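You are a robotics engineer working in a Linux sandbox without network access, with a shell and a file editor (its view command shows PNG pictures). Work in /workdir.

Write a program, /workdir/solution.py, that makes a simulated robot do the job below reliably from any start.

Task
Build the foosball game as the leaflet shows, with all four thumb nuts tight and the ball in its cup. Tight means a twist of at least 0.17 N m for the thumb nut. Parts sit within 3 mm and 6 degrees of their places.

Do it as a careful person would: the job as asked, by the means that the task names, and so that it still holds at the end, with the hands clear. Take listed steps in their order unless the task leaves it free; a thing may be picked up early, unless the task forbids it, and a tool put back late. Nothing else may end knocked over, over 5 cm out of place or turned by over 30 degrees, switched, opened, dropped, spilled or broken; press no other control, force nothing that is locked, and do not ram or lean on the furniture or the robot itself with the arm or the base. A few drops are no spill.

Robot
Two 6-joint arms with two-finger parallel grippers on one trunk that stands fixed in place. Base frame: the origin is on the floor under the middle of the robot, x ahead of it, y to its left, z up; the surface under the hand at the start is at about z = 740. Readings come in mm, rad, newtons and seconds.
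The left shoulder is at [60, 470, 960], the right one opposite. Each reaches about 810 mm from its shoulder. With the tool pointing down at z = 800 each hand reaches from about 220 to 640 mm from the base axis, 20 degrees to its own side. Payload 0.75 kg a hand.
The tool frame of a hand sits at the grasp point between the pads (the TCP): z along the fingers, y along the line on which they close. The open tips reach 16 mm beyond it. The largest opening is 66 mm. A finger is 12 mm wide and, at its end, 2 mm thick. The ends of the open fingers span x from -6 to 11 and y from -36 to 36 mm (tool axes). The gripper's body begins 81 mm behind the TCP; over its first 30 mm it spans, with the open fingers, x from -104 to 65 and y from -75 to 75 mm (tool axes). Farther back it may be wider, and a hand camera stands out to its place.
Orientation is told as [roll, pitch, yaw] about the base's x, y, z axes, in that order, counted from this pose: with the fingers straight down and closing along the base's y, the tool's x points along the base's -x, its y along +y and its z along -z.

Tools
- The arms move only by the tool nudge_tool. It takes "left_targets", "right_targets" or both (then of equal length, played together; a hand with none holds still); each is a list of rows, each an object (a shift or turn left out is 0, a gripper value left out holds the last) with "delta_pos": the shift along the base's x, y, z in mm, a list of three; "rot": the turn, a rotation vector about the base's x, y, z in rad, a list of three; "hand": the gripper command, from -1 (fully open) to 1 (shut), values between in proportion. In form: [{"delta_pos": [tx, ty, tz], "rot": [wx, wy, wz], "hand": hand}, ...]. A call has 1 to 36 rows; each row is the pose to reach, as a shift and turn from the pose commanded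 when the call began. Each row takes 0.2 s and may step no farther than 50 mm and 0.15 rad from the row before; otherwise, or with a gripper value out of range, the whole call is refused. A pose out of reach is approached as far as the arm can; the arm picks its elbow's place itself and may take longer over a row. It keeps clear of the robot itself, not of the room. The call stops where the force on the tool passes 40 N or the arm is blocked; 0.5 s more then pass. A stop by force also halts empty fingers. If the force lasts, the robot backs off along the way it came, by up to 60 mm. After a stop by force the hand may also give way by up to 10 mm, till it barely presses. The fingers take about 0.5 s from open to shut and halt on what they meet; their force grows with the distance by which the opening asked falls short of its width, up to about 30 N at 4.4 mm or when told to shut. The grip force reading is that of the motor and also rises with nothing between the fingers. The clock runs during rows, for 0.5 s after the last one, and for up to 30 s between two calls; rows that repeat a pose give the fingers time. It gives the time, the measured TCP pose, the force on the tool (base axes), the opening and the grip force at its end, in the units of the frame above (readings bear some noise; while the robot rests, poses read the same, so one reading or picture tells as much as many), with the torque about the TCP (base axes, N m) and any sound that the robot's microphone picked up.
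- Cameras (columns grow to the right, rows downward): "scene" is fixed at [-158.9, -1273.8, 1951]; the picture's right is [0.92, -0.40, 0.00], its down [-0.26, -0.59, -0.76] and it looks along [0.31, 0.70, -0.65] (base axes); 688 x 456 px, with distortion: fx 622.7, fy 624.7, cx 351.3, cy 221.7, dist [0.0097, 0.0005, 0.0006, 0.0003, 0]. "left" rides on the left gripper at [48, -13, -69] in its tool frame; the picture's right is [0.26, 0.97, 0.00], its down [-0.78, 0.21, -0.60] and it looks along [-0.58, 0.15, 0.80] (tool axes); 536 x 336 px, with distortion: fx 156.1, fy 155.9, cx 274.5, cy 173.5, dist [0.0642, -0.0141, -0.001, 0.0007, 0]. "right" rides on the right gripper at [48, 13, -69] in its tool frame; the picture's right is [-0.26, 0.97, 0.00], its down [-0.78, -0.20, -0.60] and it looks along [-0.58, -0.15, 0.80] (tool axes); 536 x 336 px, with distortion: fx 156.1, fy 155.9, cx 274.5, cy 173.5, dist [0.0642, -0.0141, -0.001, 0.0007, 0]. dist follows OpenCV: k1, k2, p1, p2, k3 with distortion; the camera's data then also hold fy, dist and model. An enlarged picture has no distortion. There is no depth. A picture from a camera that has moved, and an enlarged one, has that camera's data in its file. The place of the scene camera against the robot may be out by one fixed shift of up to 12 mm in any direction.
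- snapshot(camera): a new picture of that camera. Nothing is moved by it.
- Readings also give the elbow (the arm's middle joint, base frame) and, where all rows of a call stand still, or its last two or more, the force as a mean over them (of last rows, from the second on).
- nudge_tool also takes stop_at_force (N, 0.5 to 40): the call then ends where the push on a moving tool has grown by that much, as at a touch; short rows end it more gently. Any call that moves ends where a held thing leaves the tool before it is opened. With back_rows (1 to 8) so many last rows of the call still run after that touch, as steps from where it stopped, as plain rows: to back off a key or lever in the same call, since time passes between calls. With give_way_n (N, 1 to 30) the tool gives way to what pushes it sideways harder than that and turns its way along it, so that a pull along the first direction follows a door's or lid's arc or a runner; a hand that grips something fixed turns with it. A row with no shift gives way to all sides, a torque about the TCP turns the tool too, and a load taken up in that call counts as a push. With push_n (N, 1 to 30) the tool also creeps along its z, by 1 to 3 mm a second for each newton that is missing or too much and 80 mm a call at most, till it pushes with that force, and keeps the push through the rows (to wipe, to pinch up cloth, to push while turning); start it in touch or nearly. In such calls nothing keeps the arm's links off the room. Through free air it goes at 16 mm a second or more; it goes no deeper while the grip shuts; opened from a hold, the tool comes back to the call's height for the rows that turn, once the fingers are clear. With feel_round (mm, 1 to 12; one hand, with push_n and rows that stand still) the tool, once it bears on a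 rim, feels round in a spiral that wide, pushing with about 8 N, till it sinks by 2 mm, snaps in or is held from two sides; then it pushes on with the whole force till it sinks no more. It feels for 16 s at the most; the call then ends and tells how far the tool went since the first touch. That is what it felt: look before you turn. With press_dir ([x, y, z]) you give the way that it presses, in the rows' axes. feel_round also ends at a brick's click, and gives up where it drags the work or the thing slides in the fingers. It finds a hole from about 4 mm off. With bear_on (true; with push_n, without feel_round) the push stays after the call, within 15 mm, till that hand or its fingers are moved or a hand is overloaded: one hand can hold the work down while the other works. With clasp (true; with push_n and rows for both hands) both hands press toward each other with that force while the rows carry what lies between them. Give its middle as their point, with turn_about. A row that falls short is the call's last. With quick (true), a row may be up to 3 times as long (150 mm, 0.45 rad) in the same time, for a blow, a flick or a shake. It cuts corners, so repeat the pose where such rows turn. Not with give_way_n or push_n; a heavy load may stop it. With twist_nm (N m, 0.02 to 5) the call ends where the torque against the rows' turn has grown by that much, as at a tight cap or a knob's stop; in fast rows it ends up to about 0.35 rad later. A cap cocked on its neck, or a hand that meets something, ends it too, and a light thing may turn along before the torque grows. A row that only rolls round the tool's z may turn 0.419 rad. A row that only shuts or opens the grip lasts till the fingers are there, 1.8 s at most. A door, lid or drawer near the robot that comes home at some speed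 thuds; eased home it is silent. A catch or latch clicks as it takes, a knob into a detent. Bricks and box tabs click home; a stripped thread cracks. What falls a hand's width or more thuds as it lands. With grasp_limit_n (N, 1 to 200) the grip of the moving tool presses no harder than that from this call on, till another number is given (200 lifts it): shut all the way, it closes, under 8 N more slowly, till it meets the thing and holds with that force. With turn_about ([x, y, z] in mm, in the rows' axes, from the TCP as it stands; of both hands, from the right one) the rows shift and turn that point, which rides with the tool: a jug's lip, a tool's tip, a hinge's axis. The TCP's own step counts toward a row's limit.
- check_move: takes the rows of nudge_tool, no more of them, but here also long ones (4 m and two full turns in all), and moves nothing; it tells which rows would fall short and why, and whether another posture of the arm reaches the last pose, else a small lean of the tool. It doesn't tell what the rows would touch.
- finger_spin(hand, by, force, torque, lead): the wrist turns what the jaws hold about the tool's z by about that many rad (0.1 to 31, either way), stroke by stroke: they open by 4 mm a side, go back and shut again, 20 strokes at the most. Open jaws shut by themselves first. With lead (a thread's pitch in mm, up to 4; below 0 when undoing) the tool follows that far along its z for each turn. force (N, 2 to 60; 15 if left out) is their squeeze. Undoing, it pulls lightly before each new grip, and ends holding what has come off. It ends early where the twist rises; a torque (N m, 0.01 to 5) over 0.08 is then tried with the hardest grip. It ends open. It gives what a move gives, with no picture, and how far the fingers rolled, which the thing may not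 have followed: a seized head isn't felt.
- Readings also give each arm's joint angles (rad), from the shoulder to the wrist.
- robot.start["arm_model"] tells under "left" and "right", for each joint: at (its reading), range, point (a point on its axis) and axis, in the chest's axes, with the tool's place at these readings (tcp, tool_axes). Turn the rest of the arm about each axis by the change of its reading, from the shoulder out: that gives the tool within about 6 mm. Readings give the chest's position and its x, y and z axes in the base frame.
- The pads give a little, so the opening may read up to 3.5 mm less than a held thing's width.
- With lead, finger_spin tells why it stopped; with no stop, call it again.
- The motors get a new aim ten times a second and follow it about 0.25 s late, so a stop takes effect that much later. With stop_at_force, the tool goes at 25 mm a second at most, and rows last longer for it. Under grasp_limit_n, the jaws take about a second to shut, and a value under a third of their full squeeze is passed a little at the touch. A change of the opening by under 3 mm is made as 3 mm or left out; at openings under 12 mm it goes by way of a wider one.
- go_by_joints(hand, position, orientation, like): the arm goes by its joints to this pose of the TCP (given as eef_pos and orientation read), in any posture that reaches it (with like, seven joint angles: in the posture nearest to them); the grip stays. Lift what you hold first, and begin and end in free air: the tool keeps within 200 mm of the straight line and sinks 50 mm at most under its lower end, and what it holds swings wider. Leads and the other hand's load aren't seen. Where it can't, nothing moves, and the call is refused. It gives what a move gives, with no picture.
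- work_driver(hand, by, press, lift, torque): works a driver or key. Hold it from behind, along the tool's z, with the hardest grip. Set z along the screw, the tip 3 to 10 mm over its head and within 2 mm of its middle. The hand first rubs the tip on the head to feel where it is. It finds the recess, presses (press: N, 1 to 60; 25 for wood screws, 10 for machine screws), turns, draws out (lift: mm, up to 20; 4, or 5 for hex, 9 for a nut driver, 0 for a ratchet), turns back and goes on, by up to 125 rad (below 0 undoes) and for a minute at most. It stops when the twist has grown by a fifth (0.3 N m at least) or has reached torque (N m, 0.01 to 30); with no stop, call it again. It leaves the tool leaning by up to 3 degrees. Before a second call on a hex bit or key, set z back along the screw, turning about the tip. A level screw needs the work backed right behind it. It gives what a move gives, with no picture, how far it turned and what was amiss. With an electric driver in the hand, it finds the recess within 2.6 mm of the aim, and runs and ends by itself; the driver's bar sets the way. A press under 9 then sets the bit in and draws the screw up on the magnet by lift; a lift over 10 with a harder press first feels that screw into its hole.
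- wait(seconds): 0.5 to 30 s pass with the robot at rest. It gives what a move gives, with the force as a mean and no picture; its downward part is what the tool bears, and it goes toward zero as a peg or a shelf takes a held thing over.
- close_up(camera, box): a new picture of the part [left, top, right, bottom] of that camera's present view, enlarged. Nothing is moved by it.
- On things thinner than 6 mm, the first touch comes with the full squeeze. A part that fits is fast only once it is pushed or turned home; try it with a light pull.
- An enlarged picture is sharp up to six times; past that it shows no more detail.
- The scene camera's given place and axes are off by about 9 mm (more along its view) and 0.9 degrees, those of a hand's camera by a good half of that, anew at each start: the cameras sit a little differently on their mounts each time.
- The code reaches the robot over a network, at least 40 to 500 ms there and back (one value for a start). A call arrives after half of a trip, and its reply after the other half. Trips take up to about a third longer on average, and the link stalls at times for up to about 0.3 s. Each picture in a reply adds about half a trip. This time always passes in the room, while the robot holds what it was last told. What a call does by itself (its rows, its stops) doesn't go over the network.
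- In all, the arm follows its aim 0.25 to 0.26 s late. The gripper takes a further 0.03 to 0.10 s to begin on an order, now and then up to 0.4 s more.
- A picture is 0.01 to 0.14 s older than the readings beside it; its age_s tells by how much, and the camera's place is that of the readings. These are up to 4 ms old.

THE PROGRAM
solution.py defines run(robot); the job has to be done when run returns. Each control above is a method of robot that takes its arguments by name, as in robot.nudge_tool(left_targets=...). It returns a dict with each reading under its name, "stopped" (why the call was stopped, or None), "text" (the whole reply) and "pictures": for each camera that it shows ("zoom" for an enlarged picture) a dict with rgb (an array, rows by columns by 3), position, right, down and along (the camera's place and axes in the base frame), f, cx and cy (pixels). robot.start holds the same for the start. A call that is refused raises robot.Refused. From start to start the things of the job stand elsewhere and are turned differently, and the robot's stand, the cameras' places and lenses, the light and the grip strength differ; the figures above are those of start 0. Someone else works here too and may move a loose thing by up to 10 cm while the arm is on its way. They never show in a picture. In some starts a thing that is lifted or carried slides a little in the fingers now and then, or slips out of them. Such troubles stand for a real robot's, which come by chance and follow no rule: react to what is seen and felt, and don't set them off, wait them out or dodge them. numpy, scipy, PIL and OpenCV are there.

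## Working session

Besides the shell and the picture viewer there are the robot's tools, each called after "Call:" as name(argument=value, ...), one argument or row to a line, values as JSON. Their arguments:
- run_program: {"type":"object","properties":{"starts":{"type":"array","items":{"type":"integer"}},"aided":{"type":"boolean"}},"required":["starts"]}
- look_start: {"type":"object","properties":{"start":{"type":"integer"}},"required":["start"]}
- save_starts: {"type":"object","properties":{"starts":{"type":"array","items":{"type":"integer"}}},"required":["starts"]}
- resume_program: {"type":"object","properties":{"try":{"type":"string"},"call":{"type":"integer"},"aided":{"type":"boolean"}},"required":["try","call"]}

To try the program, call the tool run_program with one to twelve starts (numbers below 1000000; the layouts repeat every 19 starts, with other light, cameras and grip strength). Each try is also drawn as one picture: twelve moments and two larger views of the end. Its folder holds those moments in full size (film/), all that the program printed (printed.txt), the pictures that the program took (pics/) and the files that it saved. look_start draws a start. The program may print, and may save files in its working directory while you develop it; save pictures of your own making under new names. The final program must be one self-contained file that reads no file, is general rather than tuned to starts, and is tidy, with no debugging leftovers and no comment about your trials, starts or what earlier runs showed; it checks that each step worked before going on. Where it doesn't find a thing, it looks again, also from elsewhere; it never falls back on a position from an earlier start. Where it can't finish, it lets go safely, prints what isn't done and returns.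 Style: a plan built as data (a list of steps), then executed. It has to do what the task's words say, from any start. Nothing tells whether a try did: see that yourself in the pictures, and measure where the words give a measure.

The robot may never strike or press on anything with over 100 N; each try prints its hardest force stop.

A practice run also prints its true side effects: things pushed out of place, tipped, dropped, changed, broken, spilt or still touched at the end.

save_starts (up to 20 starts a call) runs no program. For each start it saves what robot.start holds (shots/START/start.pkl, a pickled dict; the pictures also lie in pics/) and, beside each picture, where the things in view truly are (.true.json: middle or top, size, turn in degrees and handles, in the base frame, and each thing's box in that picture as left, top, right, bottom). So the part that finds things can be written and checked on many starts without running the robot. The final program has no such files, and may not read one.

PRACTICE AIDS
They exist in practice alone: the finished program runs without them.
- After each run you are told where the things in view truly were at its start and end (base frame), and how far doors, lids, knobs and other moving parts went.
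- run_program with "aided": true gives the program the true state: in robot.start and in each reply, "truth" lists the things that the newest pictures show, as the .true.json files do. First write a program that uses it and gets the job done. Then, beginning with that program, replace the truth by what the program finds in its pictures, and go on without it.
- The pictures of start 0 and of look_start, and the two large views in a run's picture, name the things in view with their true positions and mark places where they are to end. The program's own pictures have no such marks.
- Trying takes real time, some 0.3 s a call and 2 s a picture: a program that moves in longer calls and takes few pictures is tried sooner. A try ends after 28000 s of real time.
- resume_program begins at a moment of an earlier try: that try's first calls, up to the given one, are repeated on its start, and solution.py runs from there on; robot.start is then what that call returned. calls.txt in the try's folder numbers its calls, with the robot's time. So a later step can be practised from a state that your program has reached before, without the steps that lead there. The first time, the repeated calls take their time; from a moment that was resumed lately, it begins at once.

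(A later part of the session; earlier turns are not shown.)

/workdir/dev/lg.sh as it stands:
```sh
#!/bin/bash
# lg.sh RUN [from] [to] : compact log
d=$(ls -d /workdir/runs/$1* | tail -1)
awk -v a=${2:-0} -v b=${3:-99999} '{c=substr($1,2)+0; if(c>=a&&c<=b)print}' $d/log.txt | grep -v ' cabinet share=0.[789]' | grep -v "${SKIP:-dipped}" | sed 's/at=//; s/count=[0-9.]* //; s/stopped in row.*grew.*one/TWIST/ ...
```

Call:
run_program(
  starts=[0,1,2,4,5,7],
)

```text
start 0: the program ran to its end; ended at 1059 s after 669 calls; force stops 0; side effects: none; picture: runs/036_start0/film.png
truly, at the start (base frame, mm): foosball cabinet middle [446.0, -6.0, 791.0], turned -179.0 degrees; red keeper rod middle [369.0, 383.0, 787.0], turned -90.0 degrees; blue forward rod middle [403.0, 444.0, 771.0], turned -79.0 degrees; red forward rod middle [369.0, 278.0, 787.0], turned -90.0 degrees; blue keeper rod middle [415.0, 225.0, 787.0], turned 90.0 degrees; side rail middle [468.0, -196.0, 746.0], turned 1.0 degrees; goal middle [378.0, -340.0, 773.0], turned -90.0 degrees; red score bar middle [442.0, -373.0, 760.0], turned 0.0 degrees; side rail middle [400.0, -287.0, 762.0], turned 0.0 degrees; goal middle [378.0, -406.0, 773.0], turned -90.0 degrees; blue score bar middle [488.0, -373.0, 760.0], turned 0.0 degrees; yellow ball middle [535.0, -370.0, 758.0], turned -90.0 degrees; thumb nut middle [308.0, -450.0, 750.0], turned -9.0 degrees; thumb nut middle [272.0, -398.0, 756.0], turned -90.0 degrees; thumb nut middle [317.0, -342.0, 756.0], turned -90.0 degrees; thumb nut middle [543.0, -448.0, 751.0], turned 123.0 degrees
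truly, at the end (base frame, mm): foosball cabinet middle [347.0, -15.0, 791.0], turned -157.0 degrees; red keeper rod middle [444.0, 29.0, 803.0], turned -157.0 degrees; blue forward rod middle [391.0, -34.0, 803.0], turned 23.0 degrees; red forward rod middle [314.0, -21.0, 803.0], turned -157.0 degrees; blue keeper rod middle [271.0, -100.0, 803.0], turned 23.0 degrees; side rail middle [491.0, -183.0, 749.0], turned -2.0 degrees; goal middle [214.0, -86.0, 791.0], turned -158.0 degrees; red score bar middle [442.0, -373.0, 760.0], turned 0.0 degrees; side rail middle [384.0, -99.0, 828.0], turned -156.0 degrees; goal middle [492.0, 32.0, 789.0], turned 23.0 degrees; blue score bar middle [488.0, -373.0, 760.0], turned 0.0 degrees; yellow ball middle [535.0, -370.0, 758.0], turned -90.0 degrees; thumb nut middle [308.0, -450.0, 750.0], turned -9.0 degrees; thumb nut middle [272.0, -398.0, 756.0], turned -90.0 degrees; thumb nut middle [317.0, -342.0, 756.0], turned -90.0 degrees; thumb nut middle [543.0, -448.0, 751.0], turned 123.0 degrees
goal at the blue end: the right arm was stopped: stopped in row 3 (right hand): the held thing left the tool; the commanded pose is now the measured one
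rail on the cup's side: the right arm was stopped: stopped in row 7 (right hand): the held thing left the tool; the commanded pose is now the measured one
rail on the cup's side: the rail is not as it was
rail on the cup's side: no hand can bring a rail to its seat
rail on the cup's side: the rail is not as it was
rail on the cup's side: the rail is not as it was
stopped
calls 669 t 1059 cpu 190

start 1: the program ran to its end; ended at 868 s after 521 calls; force stops 0; side effects: none; picture: runs/036_start1/film.png
truly, at the start (base frame, mm): foosball cabinet middle [466.0, 2.0, 791.0], turned -16.0 degrees; red keeper rod middle [447.0, 439.0, 787.0], turned -92.0 degrees; blue forward rod middle [492.0, 384.0, 787.0], turned 88.0 degrees; red forward rod middle [444.0, 334.0, 787.0], turned -92.0 degrees; blue keeper rod middle [489.0, 279.0, 787.0], turned 88.0 degrees; side rail middle [490.0, -183.0, 762.0], turned -4.0 degrees; goal middle [428.0, -290.0, 773.0], turned -90.0 degrees; red score bar middle [492.0, -323.0, 760.0], turned 0.0 degrees; side rail middle [450.0, -237.0, 762.0], turned 0.0 degrees; goal middle [428.0, -356.0, 773.0], turned -90.0 degrees; blue score bar middle [538.0, -323.0, 760.0], turned 0.0 degrees; yellow ball middle [568.0, -306.0, 757.0], turned 86.0 degrees; thumb nut middle [322.0, -371.0, 756.0], turned 109.0 degrees; thumb nut middle [592.0, -385.0, 756.0], turned 148.0 degrees; thumb nut middle [263.0, -248.0, 751.0], turned 100.0 degrees; thumb nut middle [416.0, -404.0, 748.0], turned 68.0 degrees
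truly, at the end (base frame, mm): foosball cabinet middle [350.0, 52.0, 791.0], turned -100.0 degrees; red keeper rod middle [359.0, 156.0, 803.0], turned -101.0 degrees; blue forward rod middle [393.0, 81.0, 803.0], turned 80.0 degrees; red forward rod middle [336.0, 18.0, 803.0], turned -100.0 degrees; blue keeper rod middle [370.0, -58.0, 803.0], turned 80.0 degrees; side rail middle [490.0, -183.0, 762.0], turned -4.0 degrees; goal middle [390.0, 199.0, 789.0], turned 80.0 degrees; red score bar middle [492.0, -323.0, 760.0], turned 0.0 degrees; side rail middle [450.0, -237.0, 762.0], turned 0.0 degrees; goal middle [336.0, -100.0, 789.0], turned -101.0 degrees; blue score bar middle [538.0, -323.0, 760.0], turned 0.0 degrees; thumb nut middle [322.0, -371.0, 756.0], turned 109.0 degrees; thumb nut middle [592.0, -385.0, 756.0], turned 148.0 degrees; thumb nut middle [263.0, -248.0, 751.0], turned 100.0 degrees; foosball parts board middle [450.0, -280.0, 748.0], turned -90.0 degrees; rod board middle [468.0, 360.0, 769.0], turned -92.0 degrees
goal at the red end: the left arm was stopped: stopped in row 1 (left hand): the held thing left the tool; the commanded pose is now the measured one
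goal at the blue end: the right arm was stopped: stopped in row 3 (right hand): the held thing left the tool; the commanded pose is now the measured one
goal at the blue end: the right arm was stopped: stopped in row 1 (right hand): the held thing left the tool; the commanded pose is now the measured one
red keeper rod: the red keeper rod is not in its seat
red forward rod: the red forward rod is not in its seat
blue keeper rod: the blue keeper rod is not in its seat
stopped
calls 521 t 867 cpu 156

start 2: the program ran to its end; ended at 861 s after 570 calls; force stops 0; side effects: mg cabinet is still touched; picture: runs/036_start2/film.png
truly, at the start (base frame, mm): foosball cabinet middle [456.0, 30.0, 791.0], turned 175.0 degrees; red keeper rod middle [356.0, 433.0, 787.0], turned -79.0 degrees; blue forward rod middle [411.0, 390.0, 787.0], turned 101.0 degrees; red forward rod middle [376.0, 330.0, 787.0], turned -79.0 degrees; blue keeper rod middle [431.0, 287.0, 787.0], turned 101.0 degrees; side rail middle [408.0, -173.0, 762.0], turned -6.0 degrees; goal middle [376.0, -267.0, 773.0], turned -96.0 degrees; red score bar middle [435.0, -307.0, 760.0], turned -6.0 degrees; side rail middle [403.0, -217.0, 762.0], turned -6.0 degrees; goal middle [368.0, -333.0, 773.0], turned -96.0 degrees; blue score bar middle [481.0, -312.0, 760.0], turned -6.0 degrees; yellow ball middle [528.0, -315.0, 758.0], turned -97.0 degrees; thumb nut middle [270.0, -257.0, 756.0], turned -96.0 degrees; thumb nut middle [260.0, -327.0, 756.0], turned 5.0 degrees; thumb nut middle [277.0, -390.0, 748.0], turned 0.0 degrees; thumb nut middle [308.0, -318.0, 756.0], turned -96.0 degrees
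truly, at the end (base frame, mm): foosball cabinet middle [364.0, 47.0, 791.0], turned 149.0 degrees; red keeper rod middle [460.0, 1.0, 803.0], turned 149.0 degrees; blue forward rod middle [377.0, -1.0, 803.0], turned -31.0 degrees; red forward rod middle [340.0, 72.0, 803.0], turned 149.0 degrees; blue keeper rod middle [257.0, 71.0, 803.0], turned -31.0 degrees; side rail middle [408.0, -173.0, 762.0], turned -6.0 degrees; goal middle [488.0, -42.0, 789.0], turned -31.0 degrees; red score bar middle [435.0, -307.0, 760.0], turned -6.0 degrees; side rail middle [316.0, -32.0, 828.0], turned 149.0 degrees; goal middle [227.0, 114.0, 789.0], turned 149.0 degrees; blue score bar middle [481.0, -312.0, 760.0], turned -6.0 degrees; yellow ball middle [528.0, -315.0, 758.0], turned -97.0 degrees; thumb nut middle [270.0, -257.0, 756.0], turned -96.0 degrees; thumb nut middle [260.0, -327.0, 756.0], turned 5.0 degrees; thumb nut middle [277.0, -390.0, 748.0], turned 0.0 degrees; thumb nut middle [308.0, -318.0, 756.0], turned -96.0 degrees
goal at the blue end: the right arm was stopped: stopped in row 3 (right hand): the held thing left the tool; the commanded pose is now the measured one
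goal at the red end: the goal is not in its seat
blue keeper rod: the blue keeper rod is not in its seat
rail on the cup's side: the fingers did not get the pin
rail on the cup's side: the fingers did not get the pin
rail on the cup's side: the fingers did not get the pin
stopped
calls 570 t 860 cpu 155

start 4: the program ran to its end; ended at 1913 s after 1126 calls; force stops 1, the hardest at 40 N; side effects: mg red keeper is still touched; mg nut3 is still touched; picture: runs/036_start4/film.png
truly, at the start (base frame, mm): foosball cabinet middle [482.0, -52.0, 791.0], turned 170.0 degrees; red keeper rod middle [418.0, 365.0, 787.0], turned -89.0 degrees; blue forward rod middle [396.0, 435.0, 771.0], turned -94.0 degrees; red forward rod middle [419.0, 260.0, 787.0], turned -89.0 degrees; blue keeper rod middle [466.0, 207.0, 787.0], turned 91.0 degrees; side rail middle [450.0, -243.0, 762.0], turned 0.0 degrees; goal middle [428.0, -340.0, 773.0], turned -90.0 degrees; red score bar middle [570.0, -451.0, 759.0], turned 1.0 degrees; side rail middle [450.0, -287.0, 762.0], turned 0.0 degrees; goal middle [428.0, -406.0, 773.0], turned -90.0 degrees; blue score bar middle [538.0, -373.0, 760.0], turned 0.0 degrees; yellow ball middle [495.0, -363.0, 757.0], turned -124.0 degrees; thumb nut middle [322.0, -342.0, 756.0], turned -90.0 degrees; thumb nut middle [322.0, -398.0, 756.0], turned -90.0 degrees; thumb nut middle [367.0, -342.0, 756.0], turned -90.0 degrees; thumb nut middle [307.0, -453.0, 748.0], turned -43.0 degrees
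truly, at the end (base frame, mm): foosball cabinet middle [366.0, -16.0, 791.0], turned 92.0 degrees; red keeper rod middle [378.0, -123.0, 805.0], turned 92.0 degrees; blue forward rod middle [330.0, -51.0, 803.0], turned -88.0 degrees; red forward rod middle [372.0, 21.0, 803.0], turned 92.0 degrees; blue keeper rod middle [330.0, 86.0, 803.0], turned -89.0 degrees; side rail middle [274.0, -18.0, 828.0], turned -88.0 degrees; goal middle [358.0, -169.0, 789.0], turned -88.0 degrees; red score bar middle [570.0, -452.0, 759.0], turned 1.0 degrees; side rail middle [431.0, -14.0, 828.0], turned 92.0 degrees; goal middle [349.0, 135.0, 789.0], turned 92.0 degrees; blue score bar middle [538.0, -373.0, 760.0], turned 0.0 degrees; yellow ball middle [495.0, -363.0, 757.0], turned -125.0 degrees; thumb nut middle [276.0, -89.0, 842.0], turned 135.0 degrees; thumb nut middle [272.0, 51.0, 842.0], turned -39.0 degrees; thumb nut middle [434.0, -84.0, 842.0], turned 123.0 degrees; thumb nut middle [528.0, -67.0, 753.0], turned 105.0 degrees
goal at the blue end: the right arm was stopped: stopped in row 3 (right hand): the held thing left the tool; the commanded pose is now the measured one
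goal at the red end: the left arm was stopped: stopped in row 3 (left hand): the held thing left the tool; the commanded pose is now the measured one
red forward rod: the red forward rod is not in its seat
blue forward rod: the blue forward rod is not in its seat
nut at the blue end, cup's side: the cabinet is not where it was
nut at the blue end, cup's side: the right arm was stopped: stopped in row 13 (right hand): the force on the tool passed its limit at 40 N (the readings are from after the stop); the commanded pose is now the measured one
stopped
calls 1126 t 1912 cpu 213

start 5: the program ran to its end; ended at 2394 s after 1461 calls; force stops 1, the hardest at 40 N; side effects: mg cabinet is still touched; picture: runs/036_start5/film.png
truly, at the start (base frame, mm): foosball cabinet middle [546.0, 20.0, 791.0], turned -178.0 degrees; red keeper rod middle [514.0, 475.0, 787.0], turned -99.0 degrees; blue forward rod middle [552.0, 415.0, 787.0], turned 81.0 degrees; red forward rod middle [499.0, 371.0, 787.0], turned -99.0 degrees; blue keeper rod middle [536.0, 311.0, 787.0], turned 81.0 degrees; side rail middle [500.0, -133.0, 762.0], turned -1.0 degrees; goal middle [475.0, -229.0, 773.0], turned -91.0 degrees; red score bar middle [538.0, -264.0, 760.0], turned -1.0 degrees; side rail middle [499.0, -177.0, 762.0], turned -1.0 degrees; goal middle [473.0, -295.0, 773.0], turned -91.0 degrees; blue score bar middle [584.0, -265.0, 760.0], turned -1.0 degrees; yellow ball middle [631.0, -264.0, 758.0], turned -91.0 degrees; thumb nut middle [369.0, -229.0, 756.0], turned -91.0 degrees; thumb nut middle [357.0, -351.0, 748.0], turned 48.0 degrees; thumb nut middle [414.0, -345.0, 751.0], turned -7.0 degrees; thumb nut middle [416.0, -252.0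, 756.0], turned -54.0 degrees
truly, at the end (base frame, mm): foosball cabinet middle [375.0, 113.0, 791.0], turned -87.0 degrees; red keeper rod middle [352.0, 218.0, 803.0], turned -87.0 degrees; blue forward rod middle [402.0, 147.0, 803.0], turned 93.0 degrees; red forward rod middle [365.0, 79.0, 803.0], turned -87.0 degrees; blue keeper rod middle [410.0, 11.0, 803.0], turned 93.0 degrees; side rail middle [467.0, 117.0, 828.0], turned -87.0 degrees; goal middle [398.0, -38.0, 789.0], turned -87.0 degrees; red score bar middle [539.0, -263.0, 760.0], turned -1.0 degrees; side rail middle [310.0, 110.0, 828.0], turned 94.0 degrees; goal middle [380.0, 265.0, 789.0], turned 93.0 degrees; blue score bar middle [396.0, -27.0, 834.0], turned 93.0 degrees; yellow ball middle [633.0, -263.0, 758.0], turned -91.0 degrees; thumb nut middle [314.0, 39.0, 842.0], turned -5.0 degrees; thumb nut middle [464.0, 188.0, 842.0], turned 179.0 degrees; thumb nut middle [472.0, 48.0, 842.0], turned 21.0 degrees; thumb nut middle [306.0, 179.0, 842.0], turned 40.0 degrees
nut at the blue end, plain side: the nut is not on its stud
nut at the blue end, plain side: the thumb nut is not where it was
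nut at the blue end, plain side: the thumb nut is not where it was
nut at the blue end, plain side: no hand can bring a thumb nut to its seat
nut at the blue end, plain side: no hand can bring a thumb nut to its seat
red score bar: the left arm was stopped: stopped in row 3 (left hand): the force on the tool passed its limit at 40 N (the readings are from after the stop); the commanded pose is now the measured one
stopped
calls 1461 t 2394 cpu 258

start 7: the program ran to its end; ended at 1531 s after 1055 calls; force stops 1, the hardest at 50 N; side effects: none; picture: runs/036_start7/film.png
truly, at the start (base frame, mm): foosball cabinet middle [420.0, -17.0, 791.0], turned -90.0 degrees; red keeper rod middle [370.0, 399.0, 787.0], turned -93.0 degrees; blue forward rod middle [413.0, 343.0, 787.0], turned 87.0 degrees; red forward rod middle [364.0, 294.0, 787.0], turned -93.0 degrees; blue keeper rod middle [407.0, 238.0, 787.0], turned 87.0 degrees; side rail middle [400.0, -243.0, 762.0], turned 0.0 degrees; goal middle [378.0, -340.0, 773.0], turned -90.0 degrees; red score bar middle [442.0, -373.0, 760.0], turned 0.0 degrees; side rail middle [422.0, -275.0, 762.0], turned 0.0 degrees; goal middle [378.0, -406.0, 773.0], turned -90.0 degrees; blue score bar middle [488.0, -373.0, 760.0], turned 0.0 degrees; yellow ball middle [535.0, -370.0, 758.0], turned -90.0 degrees; thumb nut middle [272.0, -342.0, 756.0], turned -90.0 degrees; thumb nut middle [273.0, -454.0, 748.0], turned 12.0 degrees; thumb nut middle [533.0, -438.0, 756.0], turned 117.0 degrees; thumb nut middle [312.0, -362.0, 756.0], turned 71.0 degrees
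truly, at the end (base frame, mm): foosball cabinet middle [336.0, 40.0, 791.0], turned -111.0 degrees; red keeper rod middle [367.0, 139.0, 803.0], turned -111.0 degrees; blue forward rod middle [384.0, 60.0, 803.0], turned 69.0 degrees; red forward rod middle [320.0, 7.0, 803.0], turned -111.0 degrees; blue keeper rod middle [330.0, -72.0, 803.0], turned 69.0 degrees; side rail middle [422.0, 8.0, 828.0], turned 69.0 degrees; goal middle [294.0, -106.0, 789.0], turned -111.0 degrees; red score bar middle [476.0, -59.0, 752.0], turned 28.0 degrees; side rail middle [274.0, 64.0, 828.0], turned 69.0 degrees; goal middle [403.0, 177.0, 789.0], turned 69.0 degrees; blue score bar middle [487.0, -373.0, 760.0], turned 0.0 degrees; yellow ball middle [533.0, -370.0, 758.0], turned -90.0 degrees; thumb nut middle [447.0, 73.0, 842.0], turned 61.0 degrees; thumb nut middle [299.0, 129.0, 842.0], turned 153.0 degrees; thumb nut middle [250.0, -2.0, 842.0], turned -12.0 degrees; thumb nut middle [398.0, -58.0, 842.0], turned -171.0 degrees
nut at the blue end, cup's side: the cabinet is not where it was
red score bar: the right arm was stopped: stopped in row 10 (right hand): the force on the tool passed its limit at 50 N (the readings are from after the stop); the commanded pose is now the measured one
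red score bar: no hand can bring a red score bar to its seat
red score bar: no hand can bring a red score bar to its seat
red score bar: no hand can bring a red score bar to its seat
red score bar: no hand can bring a red score bar to its seat
stopped
calls 1055 t 1531 cpu 178
```

```bash
cd /workdir; for s in 0 1 2 4; do echo "== $s"; grep -B7 -m2 'reply stopped.*left the tool' runs/036_start$s/log.txt | grep -v dipped | cut -c1-150 | sed 's/stopped=//; s/; the comm.*//' ; done
```

```text
== 0
c161 t297 #47 cabinet share=0.77 count=192.94 at=(394.0,7.5,740.3|-175 t0)
c168 t312 #48 cabinet share=0.94 count=391.38 at=(393.8,8.6,740.1|-175 t0)
c170 t316 close in miss=[-0.66 -4.64  2.26]
c171 t318 close in miss=[ 0.1  -0.9   0.48]
c173 t320 pin opening=5.10
c175 t323 reply stopped in row 3 (right hand): the held thing left the tool
--
c478 t763 #164 kept kind=ball quality=0.90 at=(532.7,-372.3,755.6|-8 t0)
c478 t763 leg arm=right cost=2.15 last=True start=(506.7,-197.4,759.4|2 t18) end=(317.6,75.3,840.8|179 t18)
c481 t772 #165 rail share=0.68 count=282.00 at=(467.1,-197.6,740.3|2 t2)
c483 t775 close in miss=[0.05 0.22 1.31]
c485 t777 shut opening=17.00 miss=[-0.02 -0.18 -0.09 -0.96  0.08 -0.35]
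c488 t779 #166 rail share=0.59 count=215.00 at=(466.4,-197.0,767.4|1 t1)
c489 t782 reply stopped in row 7 (right hand): the held thing left the tool
== 1
c78 t158 #27 cabinet share=0.74 count=186.68 at=(442.0,41.5,739.9|-5 t0)
c82 t166 pull pin=3 whole=(-13,7) gone=[-8.3  13.72  6.22] opening=5.00 to=(437.4,51.6,740.0|-2 t0)
c83 t166 #28 cabinet share=0.62 count=189.04 at=(438.9,50.7,740.0|-1 t1)
c85 t172 pull pin=3 whole=(-15,0) gone=[-16.09  -1.04  -3.07] opening=5.00 to=(425.5,47.3,740.0|1 t0)
c86 t172 #29 cabinet share=0.72 count=181.88 at=(425.3,47.5,740.2|1 t1)
c88 t177 pull pin=3 whole=(-39,-23) gone=[-26.11 -16.77   0.72] opening=5.00 to=(401.5,28.8,740.0|3 t0)
c89 t177 #30 cabinet share=0.68 count=186.98 at=(403.0,27.9,740.4|4 t1)
c92 t183 reply stopped in row 1 (left hand): the held thing left the tool
--
c218 t401 close in miss=[ 1.73  0.16 -0.18]
c219 t403 close in miss=[1.06 0.72 1.78]
c221 t406 pin opening=5.20
c225 t411 pull pin=2 whole=(-75,0) gone=[-40.75   3.95  -1.79] opening=5.30 to=(417.0,51.9,740.0|-54 t0)
c226 t411 #62 cabinet share=0.73 count=193.44 at=(424.4,48.5,739.7|-57 t0)
c228 t417 reply stopped in row 3 (right hand): the held thing left the tool
== 2
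c71 t142 pin opening=5.30
c75 t147 pull pin=1 whole=(-65,37) gone=[-58.13  41.27  -2.17] opening=5.30 to=(406.7,59.9,740.0|172 t0)
c76 t147 #26 cabinet share=0.78 count=196.44 at=(412.8,65.0,739.8|168 t0)
c80 t154 pull pin=1 whole=(-65,-38) gone=[-28.74 -17.46  -0.76] opening=5.10 to=(394.0,52.6,740.0|162 t0)
c81 t154 #27 cabinet share=0.76 count=204.42 at=(397.4,51.8,740.0|162 t0)
c85 t161 pull pin=1 whole=(-39,-23) gone=[-29.93 -11.15   7.16] opening=4.80 to=(377.4,44.3,740.0|156 t0)
c86 t161 #28 cabinet share=0.63 count=209.98 at=(379.2,43.6,741.2|154 t1)
c88 t166 reply stopped in row 3 (right hand): the held thing left the tool
== 4
c93 t197 close in miss=[-2.21  2.38  6.89]
c94 t200 close in miss=[-1.2  -0.99  3.27]
c96 t202 pin opening=4.80
c100 t208 pull pin=6 whole=(-65,-38) gone=[-20.95 -20.29  -3.11] opening=4.80 to=(428.3,-16.9,740.0|173 t0)
c101 t208 #30 cabinet share=0.90 count=215.00 at=(432.0,-17.7,740.8|173 t0)
c102 t213 reply stopped in row 3 (right hand): the held thing left the tool
--
c243 t459 #64 cabinet share=0.64 count=159.82 at=(434.8,-25.9,739.6|135 t0)
c247 t467 pull pin=5 whole=(-90,0) gone=[-36.73   5.59   0.23] opening=4.80 to=(411.2,-14.0,740.0|130 t0)
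c248 t467 #65 cabinet share=0.62 count=155.68 at=(412.9,-14.5,739.3|130 t0)
c255 t483 #66 cabinet share=0.78 count=306.90 at=(412.6,-15.5,739.6|130 t0)
c257 t487 close in miss=[1.06 0.82 0.37]
c259 t490 pin opening=4.80
c261 t493 reply stopped in row 3 (left hand): the held thing left the tool
```

```bash
cd /workdir; for s in 0 1 2 4 5 7; do echo "== $s"; grep -B1 ' seated ' runs/036_start$s/log.txt | grep -v '^--' | paste - - | sed 's/count=.*seated//; s/t[0-9]* //; s/ share=[0-9.]*$//; s/share=//' | cut -c1-110; done
```

```text
== 0
c243 #70 goal 0.71  miss=[[-0.5, 0.3, -0.4], [-0.5, 0.2, -0.6]]
c304 #91 goal 0.87  miss=[[-0.5, -0.7, 0.2], [-0.5, -1.1, -0.2]]
c339 #105 red forward rod 0.70  miss=[[-1.5, 0.4, 0.4], [-1.5, -0.0, 1.7]]
c374 #120 red keeper rod 0.68  miss=[[0.3, 0.2, -0.1], [0.3, 0.1, 1.4]]
c407 #133 blue keeper rod 0.71  miss=[[0.2, 0.8, 1.0], [0.2, 0.3, 1.4]]
c440 #146 blue forward rod 0.67  miss=[[1.1, -0.5, 0.9], [1.1, -1.1, 0.8]]
c476 #160 rail 0.79  miss=[[0.6, -0.2, 0.5], [0.6, -0.7, 0.7]]
== 1
c142 #49 goal 0.70  miss=[[-0.6, 0.0, 0.6], [-0.6, -0.3, 0.2]]
c330 #89 goal 0.66  miss=[[0.0, 0.0, -0.5], [0.0, -0.2, -0.6]]
c365 #105 red keeper rod 0.57  miss=[[2.9, -0.1, 1.0], [2.9, -1.3, -0.7]]
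c376 #109 red keeper rod 0.70  miss=[[3.3, 0.5, 0.8], [3.3, -0.2, 0.7]]
c410 #122 red keeper rod 0.65  miss=[[-0.0, 0.7, 1.5], [-0.0, 0.2, 0.9]]
c443 #136 red forward rod 0.70  miss=[[2.5, 0.2, 1.0], [2.5, 0.1, 1.6]]
c454 #140 red forward rod 0.71  miss=[[1.7, 0.3, 0.7], [1.7, 0.5, 1.6]]
c488 #153 blue forward rod 0.73  miss=[[-0.8, -0.1, 1.0], [-0.8, -0.3, 1.6]]
c521 #166 blue keeper rod 0.73  miss=[[-2.7, 0.5, 0.7], [-2.7, 0.6, 1.3]]
== 2
c152 #54 goal 0.79  miss=[[-0.6, 0.5, -0.2], [-0.6, 0.4, -0.6]]
c202 #73 goal 0.68  miss=[[-2.7, 0.4, 3.7], [-2.9, 0.5, -0.0]]
c213 #77 goal 0.80  miss=[[-3.7, -0.0, 4.7], [-4.0, 0.5, 0.1]]
c302 #104 goal 0.85  miss=[[0.7, -0.0, 0.3], [0.7, -0.0, 0.6]]
c337 #118 red forward rod 0.77  miss=[[0.2, 0.6, 0.3], [0.2, 0.7, 1.1]]
c370 #131 red keeper rod 0.58  miss=[[-0.0, 0.5, 0.2], [-0.0, -0.7, 1.6]]
c404 #144 blue keeper rod 0.77  miss=[[2.9, 0.6, 0.9], [2.9, 0.8, 1.4]]
c416 #148 blue keeper rod 0.74  miss=[[2.8, 0.4, 0.4], [2.8, 0.5, 1.0]]
c449 #163 blue keeper rod 0.77  miss=[[2.0, 0.7, 0.9], [2.0, 0.5, 1.5]]
c482 #176 blue forward rod 0.79  miss=[[1.8, 0.7, 0.9], [1.8, 0.4, 1.0]]
c537 #197 rail 0.78  miss=[[1.0, -0.1, 0.5], [1.0, -0.2, 0.3]]
== 4
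c170 #53 goal 0.84  miss=[[1.0, -0.7, -0.9], [1.0, -0.6, -0.4]]
c359 #98 goal 0.81  miss=[[-0.1, -0.4, -0.3], [-0.1, -0.6, -0.7]]
c392 #112 red forward rod 0.74  miss=[[-5.1, 0.5, -0.0], [-5.1, 0.8, 1.7]]
c403 #116 red forward rod 0.76  miss=[[-5.2, 0.5, 0.9], [-5.2, 0.6, 1.4]]
c436 #129 red forward rod 0.71  miss=[[0.3, -0.2, 0.5], [0.3, 0.1, 1.3]]
c470 #141 red keeper rod 0.59  miss=[[-0.4, 0.3, 0.5], [-0.4, -0.5, 0.2]]
c505 #153 blue keeper rod 0.71  miss=[[0.4, 0.3, 1.5], [0.4, 0.3, 0.5]]
c540 #166 blue forward rod 0.72  miss=[[3.9, -0.5, 0.9], [3.9, -0.6, 1.0]]
c551 #170 blue forward rod 0.78  miss=[[3.9, -0.5, 0.8], [3.9, -0.2, 0.9]]
c585 #183 blue forward rod 0.79  miss=[[-1.5, -0.4, 0.6], [-1.5, -1.0, 1.8]]
c623 #197 rail 0.86  miss=[[0.8, 0.2, 0.2], [0.8, 0.3, 0.1]]
c659 #209 rail 0.77  miss=[[-0.1, 0.2, 0.4], [-0.1, -0.4, 0.3]]
c722 #236 thumb nut 0.85  miss=[[0.5, 0.3, 0.0], [0.5, 0.3, 0.0]]
c866 #270 thumb nut 0.89  miss=[[-0.1, 0.1, 0.2], [-0.1, 0.1, 0.3]]
c1014 #304 thumb nut 0.65  miss=[[-0.0, -0.7, 0.4], [-0.0, -0.7, 0.3]]
== 5
c158 #54 goal 0.72  miss=[[0.5, -0.1, -0.8], [0.5, -0.3, -0.5]]
c282 #105 goal 0.85  miss=[[-0.7, 1.1, 0.0], [-0.7, 1.2, -0.3]]
c315 #120 red forward rod 0.64  miss=[[-1.1, -0.4, 0.3], [-1.1, 0.0, 0.8]]
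c347 #134 red keeper rod 0.58  miss=[[0.2, -1.2, -0.1], [0.2, -0.8, 1.5]]
c381 #147 blue keeper rod 0.65  miss=[[0.3, 0.2, 0.5], [0.3, 0.2, 0.9]]
c414 #160 blue forward rod 0.72  miss=[[0.9, 0.2, 0.5], [0.9, 0.0, 0.9]]
c453 #183 rail 0.79  miss=[[0.2, -1.2, 0.2], [0.2, -1.2, 1.0]]
c607 #215 rail 0.74  miss=[[0.5, 0.0, 0.5], [0.5, 0.5, 0.4]]
c650 #232 thumb nut 0.76  miss=[[0.1, 0.2, 0.0], [0.1, 0.2, 0.1]]
c778 #264 thumb nut 0.62  miss=[[-0.2, 0.4, 0.0], [-0.2, 0.4, 0.0]]
c943 #302 thumb nut 0.79  miss=[[-0.3, -0.2, 0.0], [-0.3, -0.2, 0.0]]
c1141 #353 thumb nut 0.84  miss=[[0.2, 0.0, 0.0], [0.2, 0.0, 0.0]]
c1166 #361 thumb nut 0.089  miss=[[0.0, 0.0, 0.0], [0.0, 0.0, 0.0]]
c1317 #421 thumb nut 0.83  miss=[[0.3, -0.1, 0.0], [0.3, -0.1, 0.0]]
c1449 #452 blue score bar 0.63  miss=[[0.4, -1.0, 0.4], [0.4, -0.8, -0.1]]
== 7
c128 #47 goal 0.75  miss=[[0.0, -0.6, -0.3], [0.0, -0.7, -0.2]]
c201 #75 goal 0.76  miss=[[-0.2, 0.8, -0.4], [-0.2, 0.2, -1.0]]
c233 #91 red keeper rod 0.70  miss=[[1.4, 0.6, 0.8], [1.4, -0.3, 1.5]]
c265 #105 red forward rod 0.67  miss=[[2.0, 0.6, 0.9], [2.0, 0.7, 0.8]]
c298 #120 blue forward rod 0.76  miss=[[0.2, 0.2, 0.6], [0.2, -0.6, 1.4]]
c332 #132 blue keeper rod 0.76  miss=[[-1.8, 0.5, 0.7], [-1.8, 0.0, 0.9]]
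c365 #146 rail 0.81  miss=[[-0.2, 0.9, 0.8], [-0.2, 0.9, 0.9]]
c399 #158 rail 0.85  miss=[[0.3, 0.2, 0.6], [0.3, 0.3, 0.1]]
c440 #175 thumb nut 0.85  miss=[[0.5, 0.0, 0.0], [0.5, 0.0, 0.0]]
c622 #227 thumb nut 0.89  miss=[[0.3, 0.4, 0.0], [0.3, 0.4, 0.0]]
c761 #265 thumb nut 0.72  miss=[[0.2, -0.4, 0.0], [0.2, -0.4, 0.0]]
c893 #297 thumb nut 0.90  miss=[[-0.1, -0.2, 0.0], [-0.1, -0.2, 0.0]]
```

```bash
cd /workdir; W=150 dev/lg.sh 036_start0 489 669 | grep -v 'kept\|cabinet s' | head -60
```

```text
c489 t782 reply stopped=stopped in row 7 (right hand): the held thing left the tool; the commanded pose is now the measured one sound=None
c489 t782 trouble text=the right arm was stopped: stopped in row 7 (right hand): the held thing left the tool; the commanded pose is now the measured 
c496 t797 #169 refound rail q=0.62 (523.2,-183.0,753.4|-1 t1)
c496 t797 #171 refound thumb nut q=0.030 (270.6,-398.6,746.0|-24 t6)
c496 t797 #174 refound thumb nut q=0.60 (340.8,-330.0,807.1|107 t87)
c496 t797 #177 refound thumb nut q=0.030 (309.0,-450.2,754.0|-9 t14)
c496 t797 #179 refound red score bar q=0.59 (442.2,-376.1,741.2|-90 t5)
c496 t797 #181 refound blue score bar q=0.61 (488.4,-371.6,753.9|-90 t4)
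c496 t797 leg arm=right cost=2.06 last=True start=(508.9,-182.9,768.7|178 t27) end=(345.3,75.1,837.4|179 t27)
c499 t804 #182 rail s=0.43 (523.3,-182.3,757.1|179 t3)
c499 t804 trouble text=the rail is not as it was
c510 t825 close in miss=[1.03 1.6 3.3 ]
c512 t828 pin opening=5.10
c516 t832 pull pin=0 whole=(0,60) gone=[-5.45 30.88 -1.92] opening=5.40 to=(358.9,21.1,740.0|-176 t0)
c518 t835 pull pin=0 whole=(13,7) gone=[12.67 9.11 -0.04] opening=5.40 to=(374.5,29.7,740.0|-175 t0)
c523 t842 pull pin=0 whole=(-7,13) gone=[-8.21 20.16 -0.61] opening=5.10 to=(370.0,46.0,740.0|-172 t0)
c526 t845 pull pin=0 whole=(13,7) gone=[12.79 8.4 2.58] opening=5.10 to=(381.6,55.5,740.0|-173 t0)
c535 t860 close in miss=[ 0.83 -1.96 0.18]
c537 t862 pin opening=4.80
c541 t866 pull pin=7 whole=(-0,-75) gone=[ 3.41 -30.13 -0.05] opening=4.80 to=(378.3,43.1,740.0|-167 t0)
c546 t873 pull pin=7 whole=(13,-8) gone=[ 3.48 -12.26 0.56] opening=4.80 to=(376.9,38.6,740.0|-164 t0)
c549 t877 pull pin=7 whole=(8,-13) gone=[ 8.59 -13.7 0.01] opening=4.80 to=(380.3,32.5,740.0|-161 t0)
c554 t884 pull pin=7 whole=(-0,-60) gone=[ 11.87 -26.72 -0.15] opening=4.80 to=(383.5,17.2,740.0|-155 t0)
c564 t903 close in miss=[-0.34 -3.57 -0.56]
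c565 t905 close in miss=[-0.47 -1.3 -0.06]
c567 t907 pin opening=4.80
c569 t910 pull pin=7 whole=(-15,-26) gone=[-14.49 -27.56 -1.74] opening=4.80 to=(365.8,-5.8,740.0|-153 t0)
c574 t916 pull pin=7 whole=(-0,-30) gone=[ 0.59 -35.71 0.12] opening=4.80 to=(356.0,-29.1,740.0|-146 t0)
c579 t923 pull pin=7 whole=(8,-13) gone=[ 7.04 -13.23 0.71] opening=4.80 to=(356.1,-36.6,740.0|-142 t0)
c585 t932 #199 refound rail q=0.53 (494.4,-183.3,738.3|-2 t1)
c587 t939 #201 refound rail q=0.80 (549.8,-170.6,706.3|178 t14)
c587 t939 leg arm=right cost=1.09 last=True start=(540.6,-186.3,760.3|-0 t18) end=(289.2,12.0,836.5|-142 t9)
c590 t944 #202 rail s=0.64 (512.7,-191.5,721.9|178 t14)
c590 t944 trouble text=no hand can bring a rail to its seat
c597 t956 #205 refound rail q=0.55 (514.8,-184.6,704.2|179 t27)
c599 t959 #207 refound rail q=0.77 (519.5,-171.7,714.9|-180 t17)
c599 t959 leg arm=right cost=1.25 last=True start=(508.8,-190.4,774.8|0 t17) end=(288.5,11.3,840.5|-142 t0)
c602 t964 #208 rail s=0.41 (486.2,-189.0,759.7|178 t17)
c602 t964 trouble text=the rail is not as it was
c612 t981 close in miss=[-0.4 -1.4 -2.06]
c614 t984 pin opening=5.10
c618 t988 pull pin=3 whole=(-0,-15) gone=[ -4.37 -14.35 -0.24] opening=5.10 to=(352.0,-51.3,740.0|-142 t0)
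c627 t999 close in miss=[-2.55 -0.4 -0.5 ]
c628 t1001 close in miss=[-1.59 0.04 -0.18]
c629 t1003 close in miss=[-0.86 0.7 -0.1 ]
c631 t1005 pin opening=4.80
c635 t1010 pull pin=5 whole=(-0,-15) gone=[ -2.63 -17.46 0.01] opening=4.80 to=(348.3,-62.0,740.0|-145 t0)
c644 t1021 close in miss=[ 3.97 -2.66 -0.09]
c645 t1023 close in miss=[ 1.32 -0.61 0.49]
c647 t1026 pin opening=4.80
c649 t1028 pull pin=6 whole=(0,30) gone=[-1.48 30. -2.58] opening=4.80 to=(350.3,-43.9,740.0|-151 t0)
c654 t1034 pull pin=6 whole=(0,15) gone=[-2.84 16.37 0.08] opening=4.80 to=(346.2,-36.7,740.0|-154 t0)
c658 t1040 pull pin=6 whole=(8,13) gone=[ 5.65 15.15 2.94] opening=4.80 to=(352.9,-28.7,740.0|-157 t0)
c664 t1049 #219 refound rail q=0.54 (486.3,-191.1,739.4|178 t22)
c666 t1054 #221 refound rail q=0.72 (511.8,-183.2,730.5|-1 t5)
c666 t1054 leg arm=right cost=0.67 last=True start=(521.4,-190.8,772.7|-1 t5) end=(301.2,33.7,840.5|-157 t0)
c669 t1059 #222 rail s=0.42 (497.1,-183.0,750.2|179 t5)
c669 t1059 trouble text=the rail is not as it was
```

```bash
cd /workdir; python3 dev/show.py 036_start0 166,169,182,201,207,221,222 0.75
```

```text
(no output)
```

View /tmp/m.png

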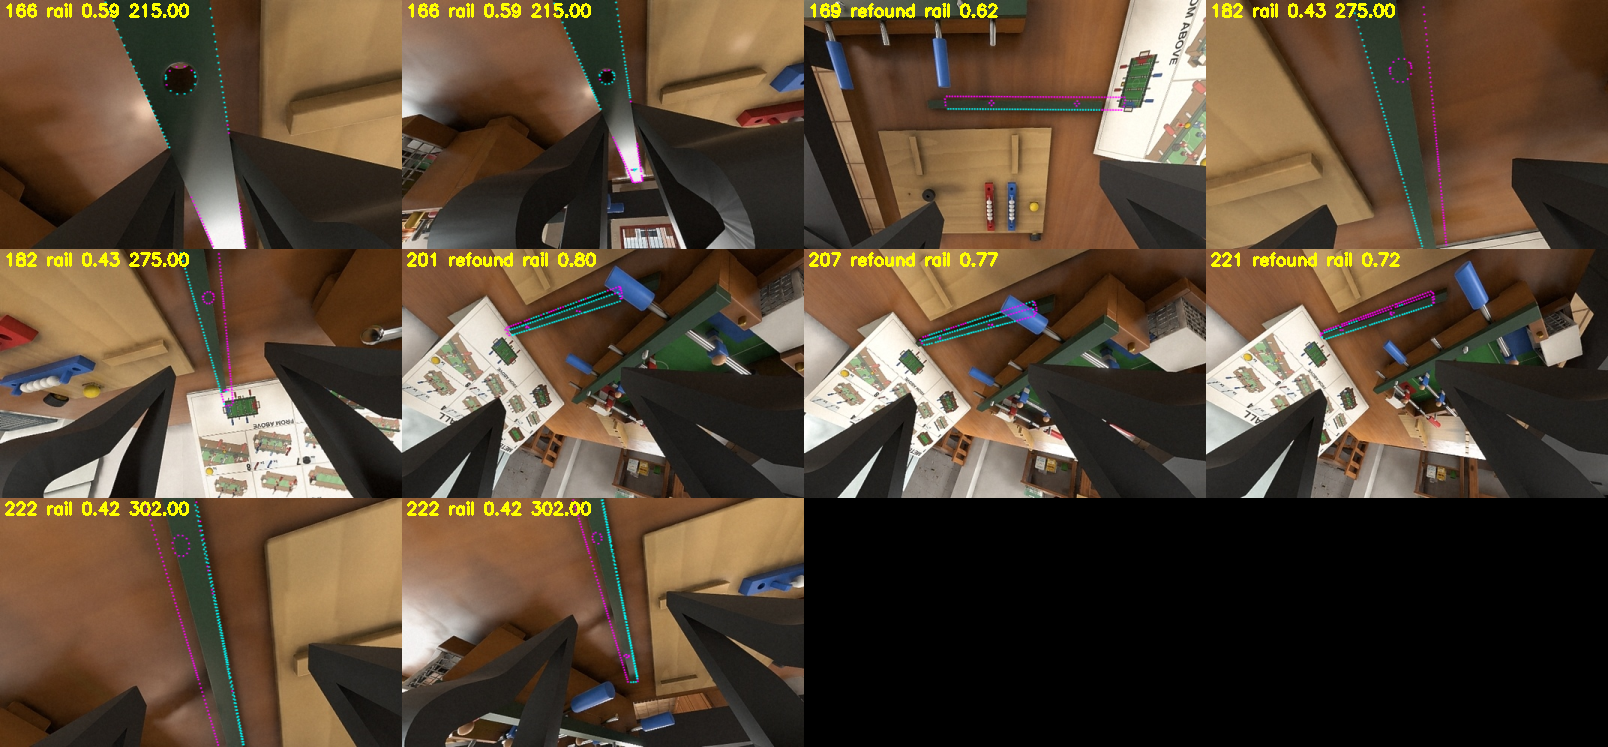

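```bash
cd /workdir; SKIP=zzz W=170 dev/lg.sh 036_start2 537 570 | sed 's/side=.*//' | head -30; echo; SKIP='dipped\|kept' W=150 dev/lg.sh 036_start4 1014 1126 | tail -42
```

```text
c537 t804 #197 rail s=0.78 (320.9,-32.7,822.4|149 t2)
c537 t804 seated miss=[[1.0, -0.1, 0.5], [1.0, -0.2, 0.3]] s=0.78
c537 t804 CHECKPOINT done=7 cpu=143
c543 t824 dipped miss=[ 0.43 0.21 -0.05 1.16 0.53 0.57] joints=[-0.22 0.11 -0.27 0.66 0.06 -0.46] 
c543 t824 close in miss=[ 1.25 0.63 -0.23]
c545 t826 pin opening=11.70
c545 t826 trouble text=the fingers did not get the pin
c555 t840 dipped miss=[ 0.3 -0.46 -0.38 1.04 0.36 2.96] joints=[ 0.03 -0.37 0.16 -0.25 -0.37 0.5 ] 
c555 t840 close in miss=[ 1.85 0.83 -2.58]
c556 t842 dipped miss=[-0.25 -0.04 0.29 -0.98 0.57 -0.07] joints=[ 0.17 0.03 -0.09 -0.25 0.2 0.01] 
c556 t842 close in miss=[-0.08 -1.13 0.07]
c558 t844 pin opening=11.70
c558 t844 trouble text=the fingers did not get the pin
c568 t858 dipped miss=[ 0.05 -0.28 -0.17 1.13 0.47 0.33] joints=[ 0.03 0.04 -0.1 -0.26 -0.21 0.31] 
c568 t858 close in miss=[ 1.09 0.8 -0.02]
c570 t861 pin opening=11.70
c570 t861 trouble text=the fingers did not get the pin

c1029 t1731 #308 thumb nut s=0.84 (272.1,47.4,838.3|87 t1)
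c1033 t1739 nut height=4.91 miss=[ 0.04 -0.11 0.27 0.53 1.02 -0.7 ] opening=22.20
c1034 t1744 stroke stopped=None angle=2.81 moment=[-0.49, 0.08, 0.1]
c1040 t1751 #310 thumb nut s=0.81 (272.2,47.5,837.4|87 t1)
c1044 t1760 nut height=3.93 miss=[-0.02 -0.05 0.12 0.24 -1.25 0.43] opening=21.60
c1045 t1764 stroke stopped=None angle=2.81 moment=[-0.43, 0.02, 0.08]
c1051 t1772 #312 thumb nut s=0.81 (272.3,47.3,836.8|87 t1)
c1055 t1780 nut height=3.23 miss=[-0.11 -0.11 0.21 1.01 -2.99 -0.32] opening=21.60
c1056 t1785 stroke stopped=None angle=2.81 moment=[-0.43, -0.08, 0.07]
c1062 t1792 #314 thumb nut s=0.82 (272.1,47.5,836.1|87 t1)
c1065 t1799 nut height=2.42 miss=[ 0.09 -0.18 -0.25 0.64 -0.28 -0.15] opening=21.60
c1066 t1804 stroke stopped=None angle=2.80 moment=[-0.18, 0.08, 0.11]
c1072 t1810 #316 thumb nut s=0.82 (272.1,47.5,834.8|87 t1)
c1074 t1815 nut height=1.24 miss=[ 0.28 -0.01 -0.33 0.13 0.6 -1.26] opening=21.90
c1075 t1819 stroke stopped=None angle=2.80 moment=[-0.44, 0.1, 0.07]
c1081 t1826 #318 thumb nut s=0.81 (271.8,47.6,834.2|87 t1)
c1085 t1835 nut height=0.65 miss=[-0.22 0. -0.04 0.55 0.62 -0.33] opening=21.30
c1086 t1840 reply stopped=TWIST
c1086 t1840 stroke stopped=TWIST angle=2.44 moment=[0.28, 0.08, -0.21]
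c1092 t1846 #320 thumb nut s=0.83 (272.0,48.8,833.4|87 t1)
c1096 t1855 nut height=0.13 miss=[-0.11 0.03 -0.18 0.84 0.4 -2.08] opening=22.50
c1097 t1856 wring twist=0.20 opening=22.80
c1098 t1857 wring twist=0.25 opening=22.80
c1099 t1858 wring twist=0.24 opening=22.80
c1100 t1860 wring twist=0.030 opening=22.20
c1101 t1861 wring twist=-0.010 opening=21.60
c1102 t1862 wring twist=0.29 opening=21.30
c1103 t1863 wring twist=0.51 opening=21.60
c1104 t1864 wring twist=0.42 opening=22.50
c1107 t1868 CHECKPOINT done=11 cpu=210
c1110 t1879 leg arm=right cost=1.03 last=True start=(308.7,-453.9,759.0|97 t17) end=(430.0,39.1,858.8|-123 t18)
c1112 t1886 #322 thumb nut s=0.92 (308.2,-453.9,740.5|97 t1)
c1114 t1890 close in miss=[ 7.06 -11.3 -7.24]
c1115 t1892 close in miss=[ 6.63 -5.99 -3.93]
c1116 t1895 close in miss=[ 2.99 -2.96 -1.2 ]
c1118 t1898 shut opening=22.80 miss=[ 1.09 0.15 0.45 -2.48 1.67 -0.46]
c1121 t1899 #323 thumb nut s=0.94 (307.4,-455.8,767.3|97 t1)
c1124 t1906 #324 thumb nut s=0.93 (493.0,2.0,812.3|-136 t11)
c1124 t1906 #325 cabinet s=0.46 (343.7,-29.9,739.4|85 t0)
c1124 t1906 trouble text=the cabinet is not where it was
c1126 t1913 reply stopped=stopped in row 13 (right hand): the force on the tool passed its limit at 40 N (the readings are from after the stop); the c
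c1126 t1913 trouble text=the right arm was stopped: stopped in row 13 (right hand): the force on the tool passed its limit at 40 N (the readings are f
```

```bash
cd /workdir; grep dipped runs/036_start4/log.txt | awk '{c=substr($1,2)+0; if(c>=690)print}' | sed 's/ t[0-9]* dipped miss=\[ *[^ ]* *[^ ]* *[^ ]*/ [/; s/joints=.*bias/bias/; s/  */ /g' | awk 'NR%4==0 || NR>118' | cut -c1-90
```

```text
c697 [ 0.67 -0.75 1.71] bias=[-0.53 -0.79 3.08 1.22 -3.17 -0.83]
c728 [ -1.51 -1.48 -1.48] bias=[ 0.04 -0.05 2.36 -0.4 -1.85 -0.05]
c740 [ -0.26 0.03 0.74] bias=[ 0.21 0.25 1.43 -0.87 -0.9 0.63]
c768 [ 0.71 -1.07 0.72] bias=[ 0.11 0.46 1.18 -1.05 -0.68 0.66]
c796 [ 3.29 -0.54 5.48] bias=[ 0.21 0.44 1.3 -1.03 -0.75 0.72]
c811 [ -0.18 0.58 1.85] bias=[ 0.42 0.54 3.33 -0.33 -3.13 2.16]
c843 [ 2.19 -1.92 -2.47] bias=[ 0.22 1.44 3.16 0.92 -4.7 1.4 ]
c872 [ -1.2 -0.91 0.22] bias=[ 0.94 1.68 2.5 -0.57 -3.21 2.91]
c892 [ -0.55 -0.23 0.82] bias=[ 0.81 1.94 2.15 -0.62 -2.95 2.97]
c912 [ -0.01 0.28 -0.92] bias=[ 0.9 2.14 1.85 -0.61 -2.87 3.06]
c932 [ -0.24 0.07 -0.25] bias=[ 0.84 1.9 2.07 -0.51 -2.89 3.18]
c958 [ 1.25 0.77 6.69] bias=[ 0.76 1.62 3.14 0.54 -4.25 2.24]
c978 [ -1.64 -0.11 1.22] bias=[ 0.43 5.36 3.1 -2.96 -8.29 5.95]
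c1019 [ -0.04 4.73 -2.26] bias=[ 0.13 -0.83 3.8 -0.4 -3. 0.79]
c1031 [ 0.77 -1.55 1.55] bias=[-0.22 -1.14 3.65 -0.08 -3.87 -0.1 ]
c1043 [ -0.06 -1.47 0.64] bias=[-0.29 -0.94 3.45 -0.02 -3.74 -0.16]
c1063 [ 0.06 1.05 0.07] bias=[-0.28 -1.17 3.93 0.04 -4.18 -0.06]
c1083 [ 0.08 -0.61 1.33] bias=[-0.24 -1.2 4.03 -0.05 -4.27 -0.08]
c1095 [ 0.36 -0.21 -0.76] bias=[-0.56 -0.01 2.85 1.26 -2.51 0.11]
```

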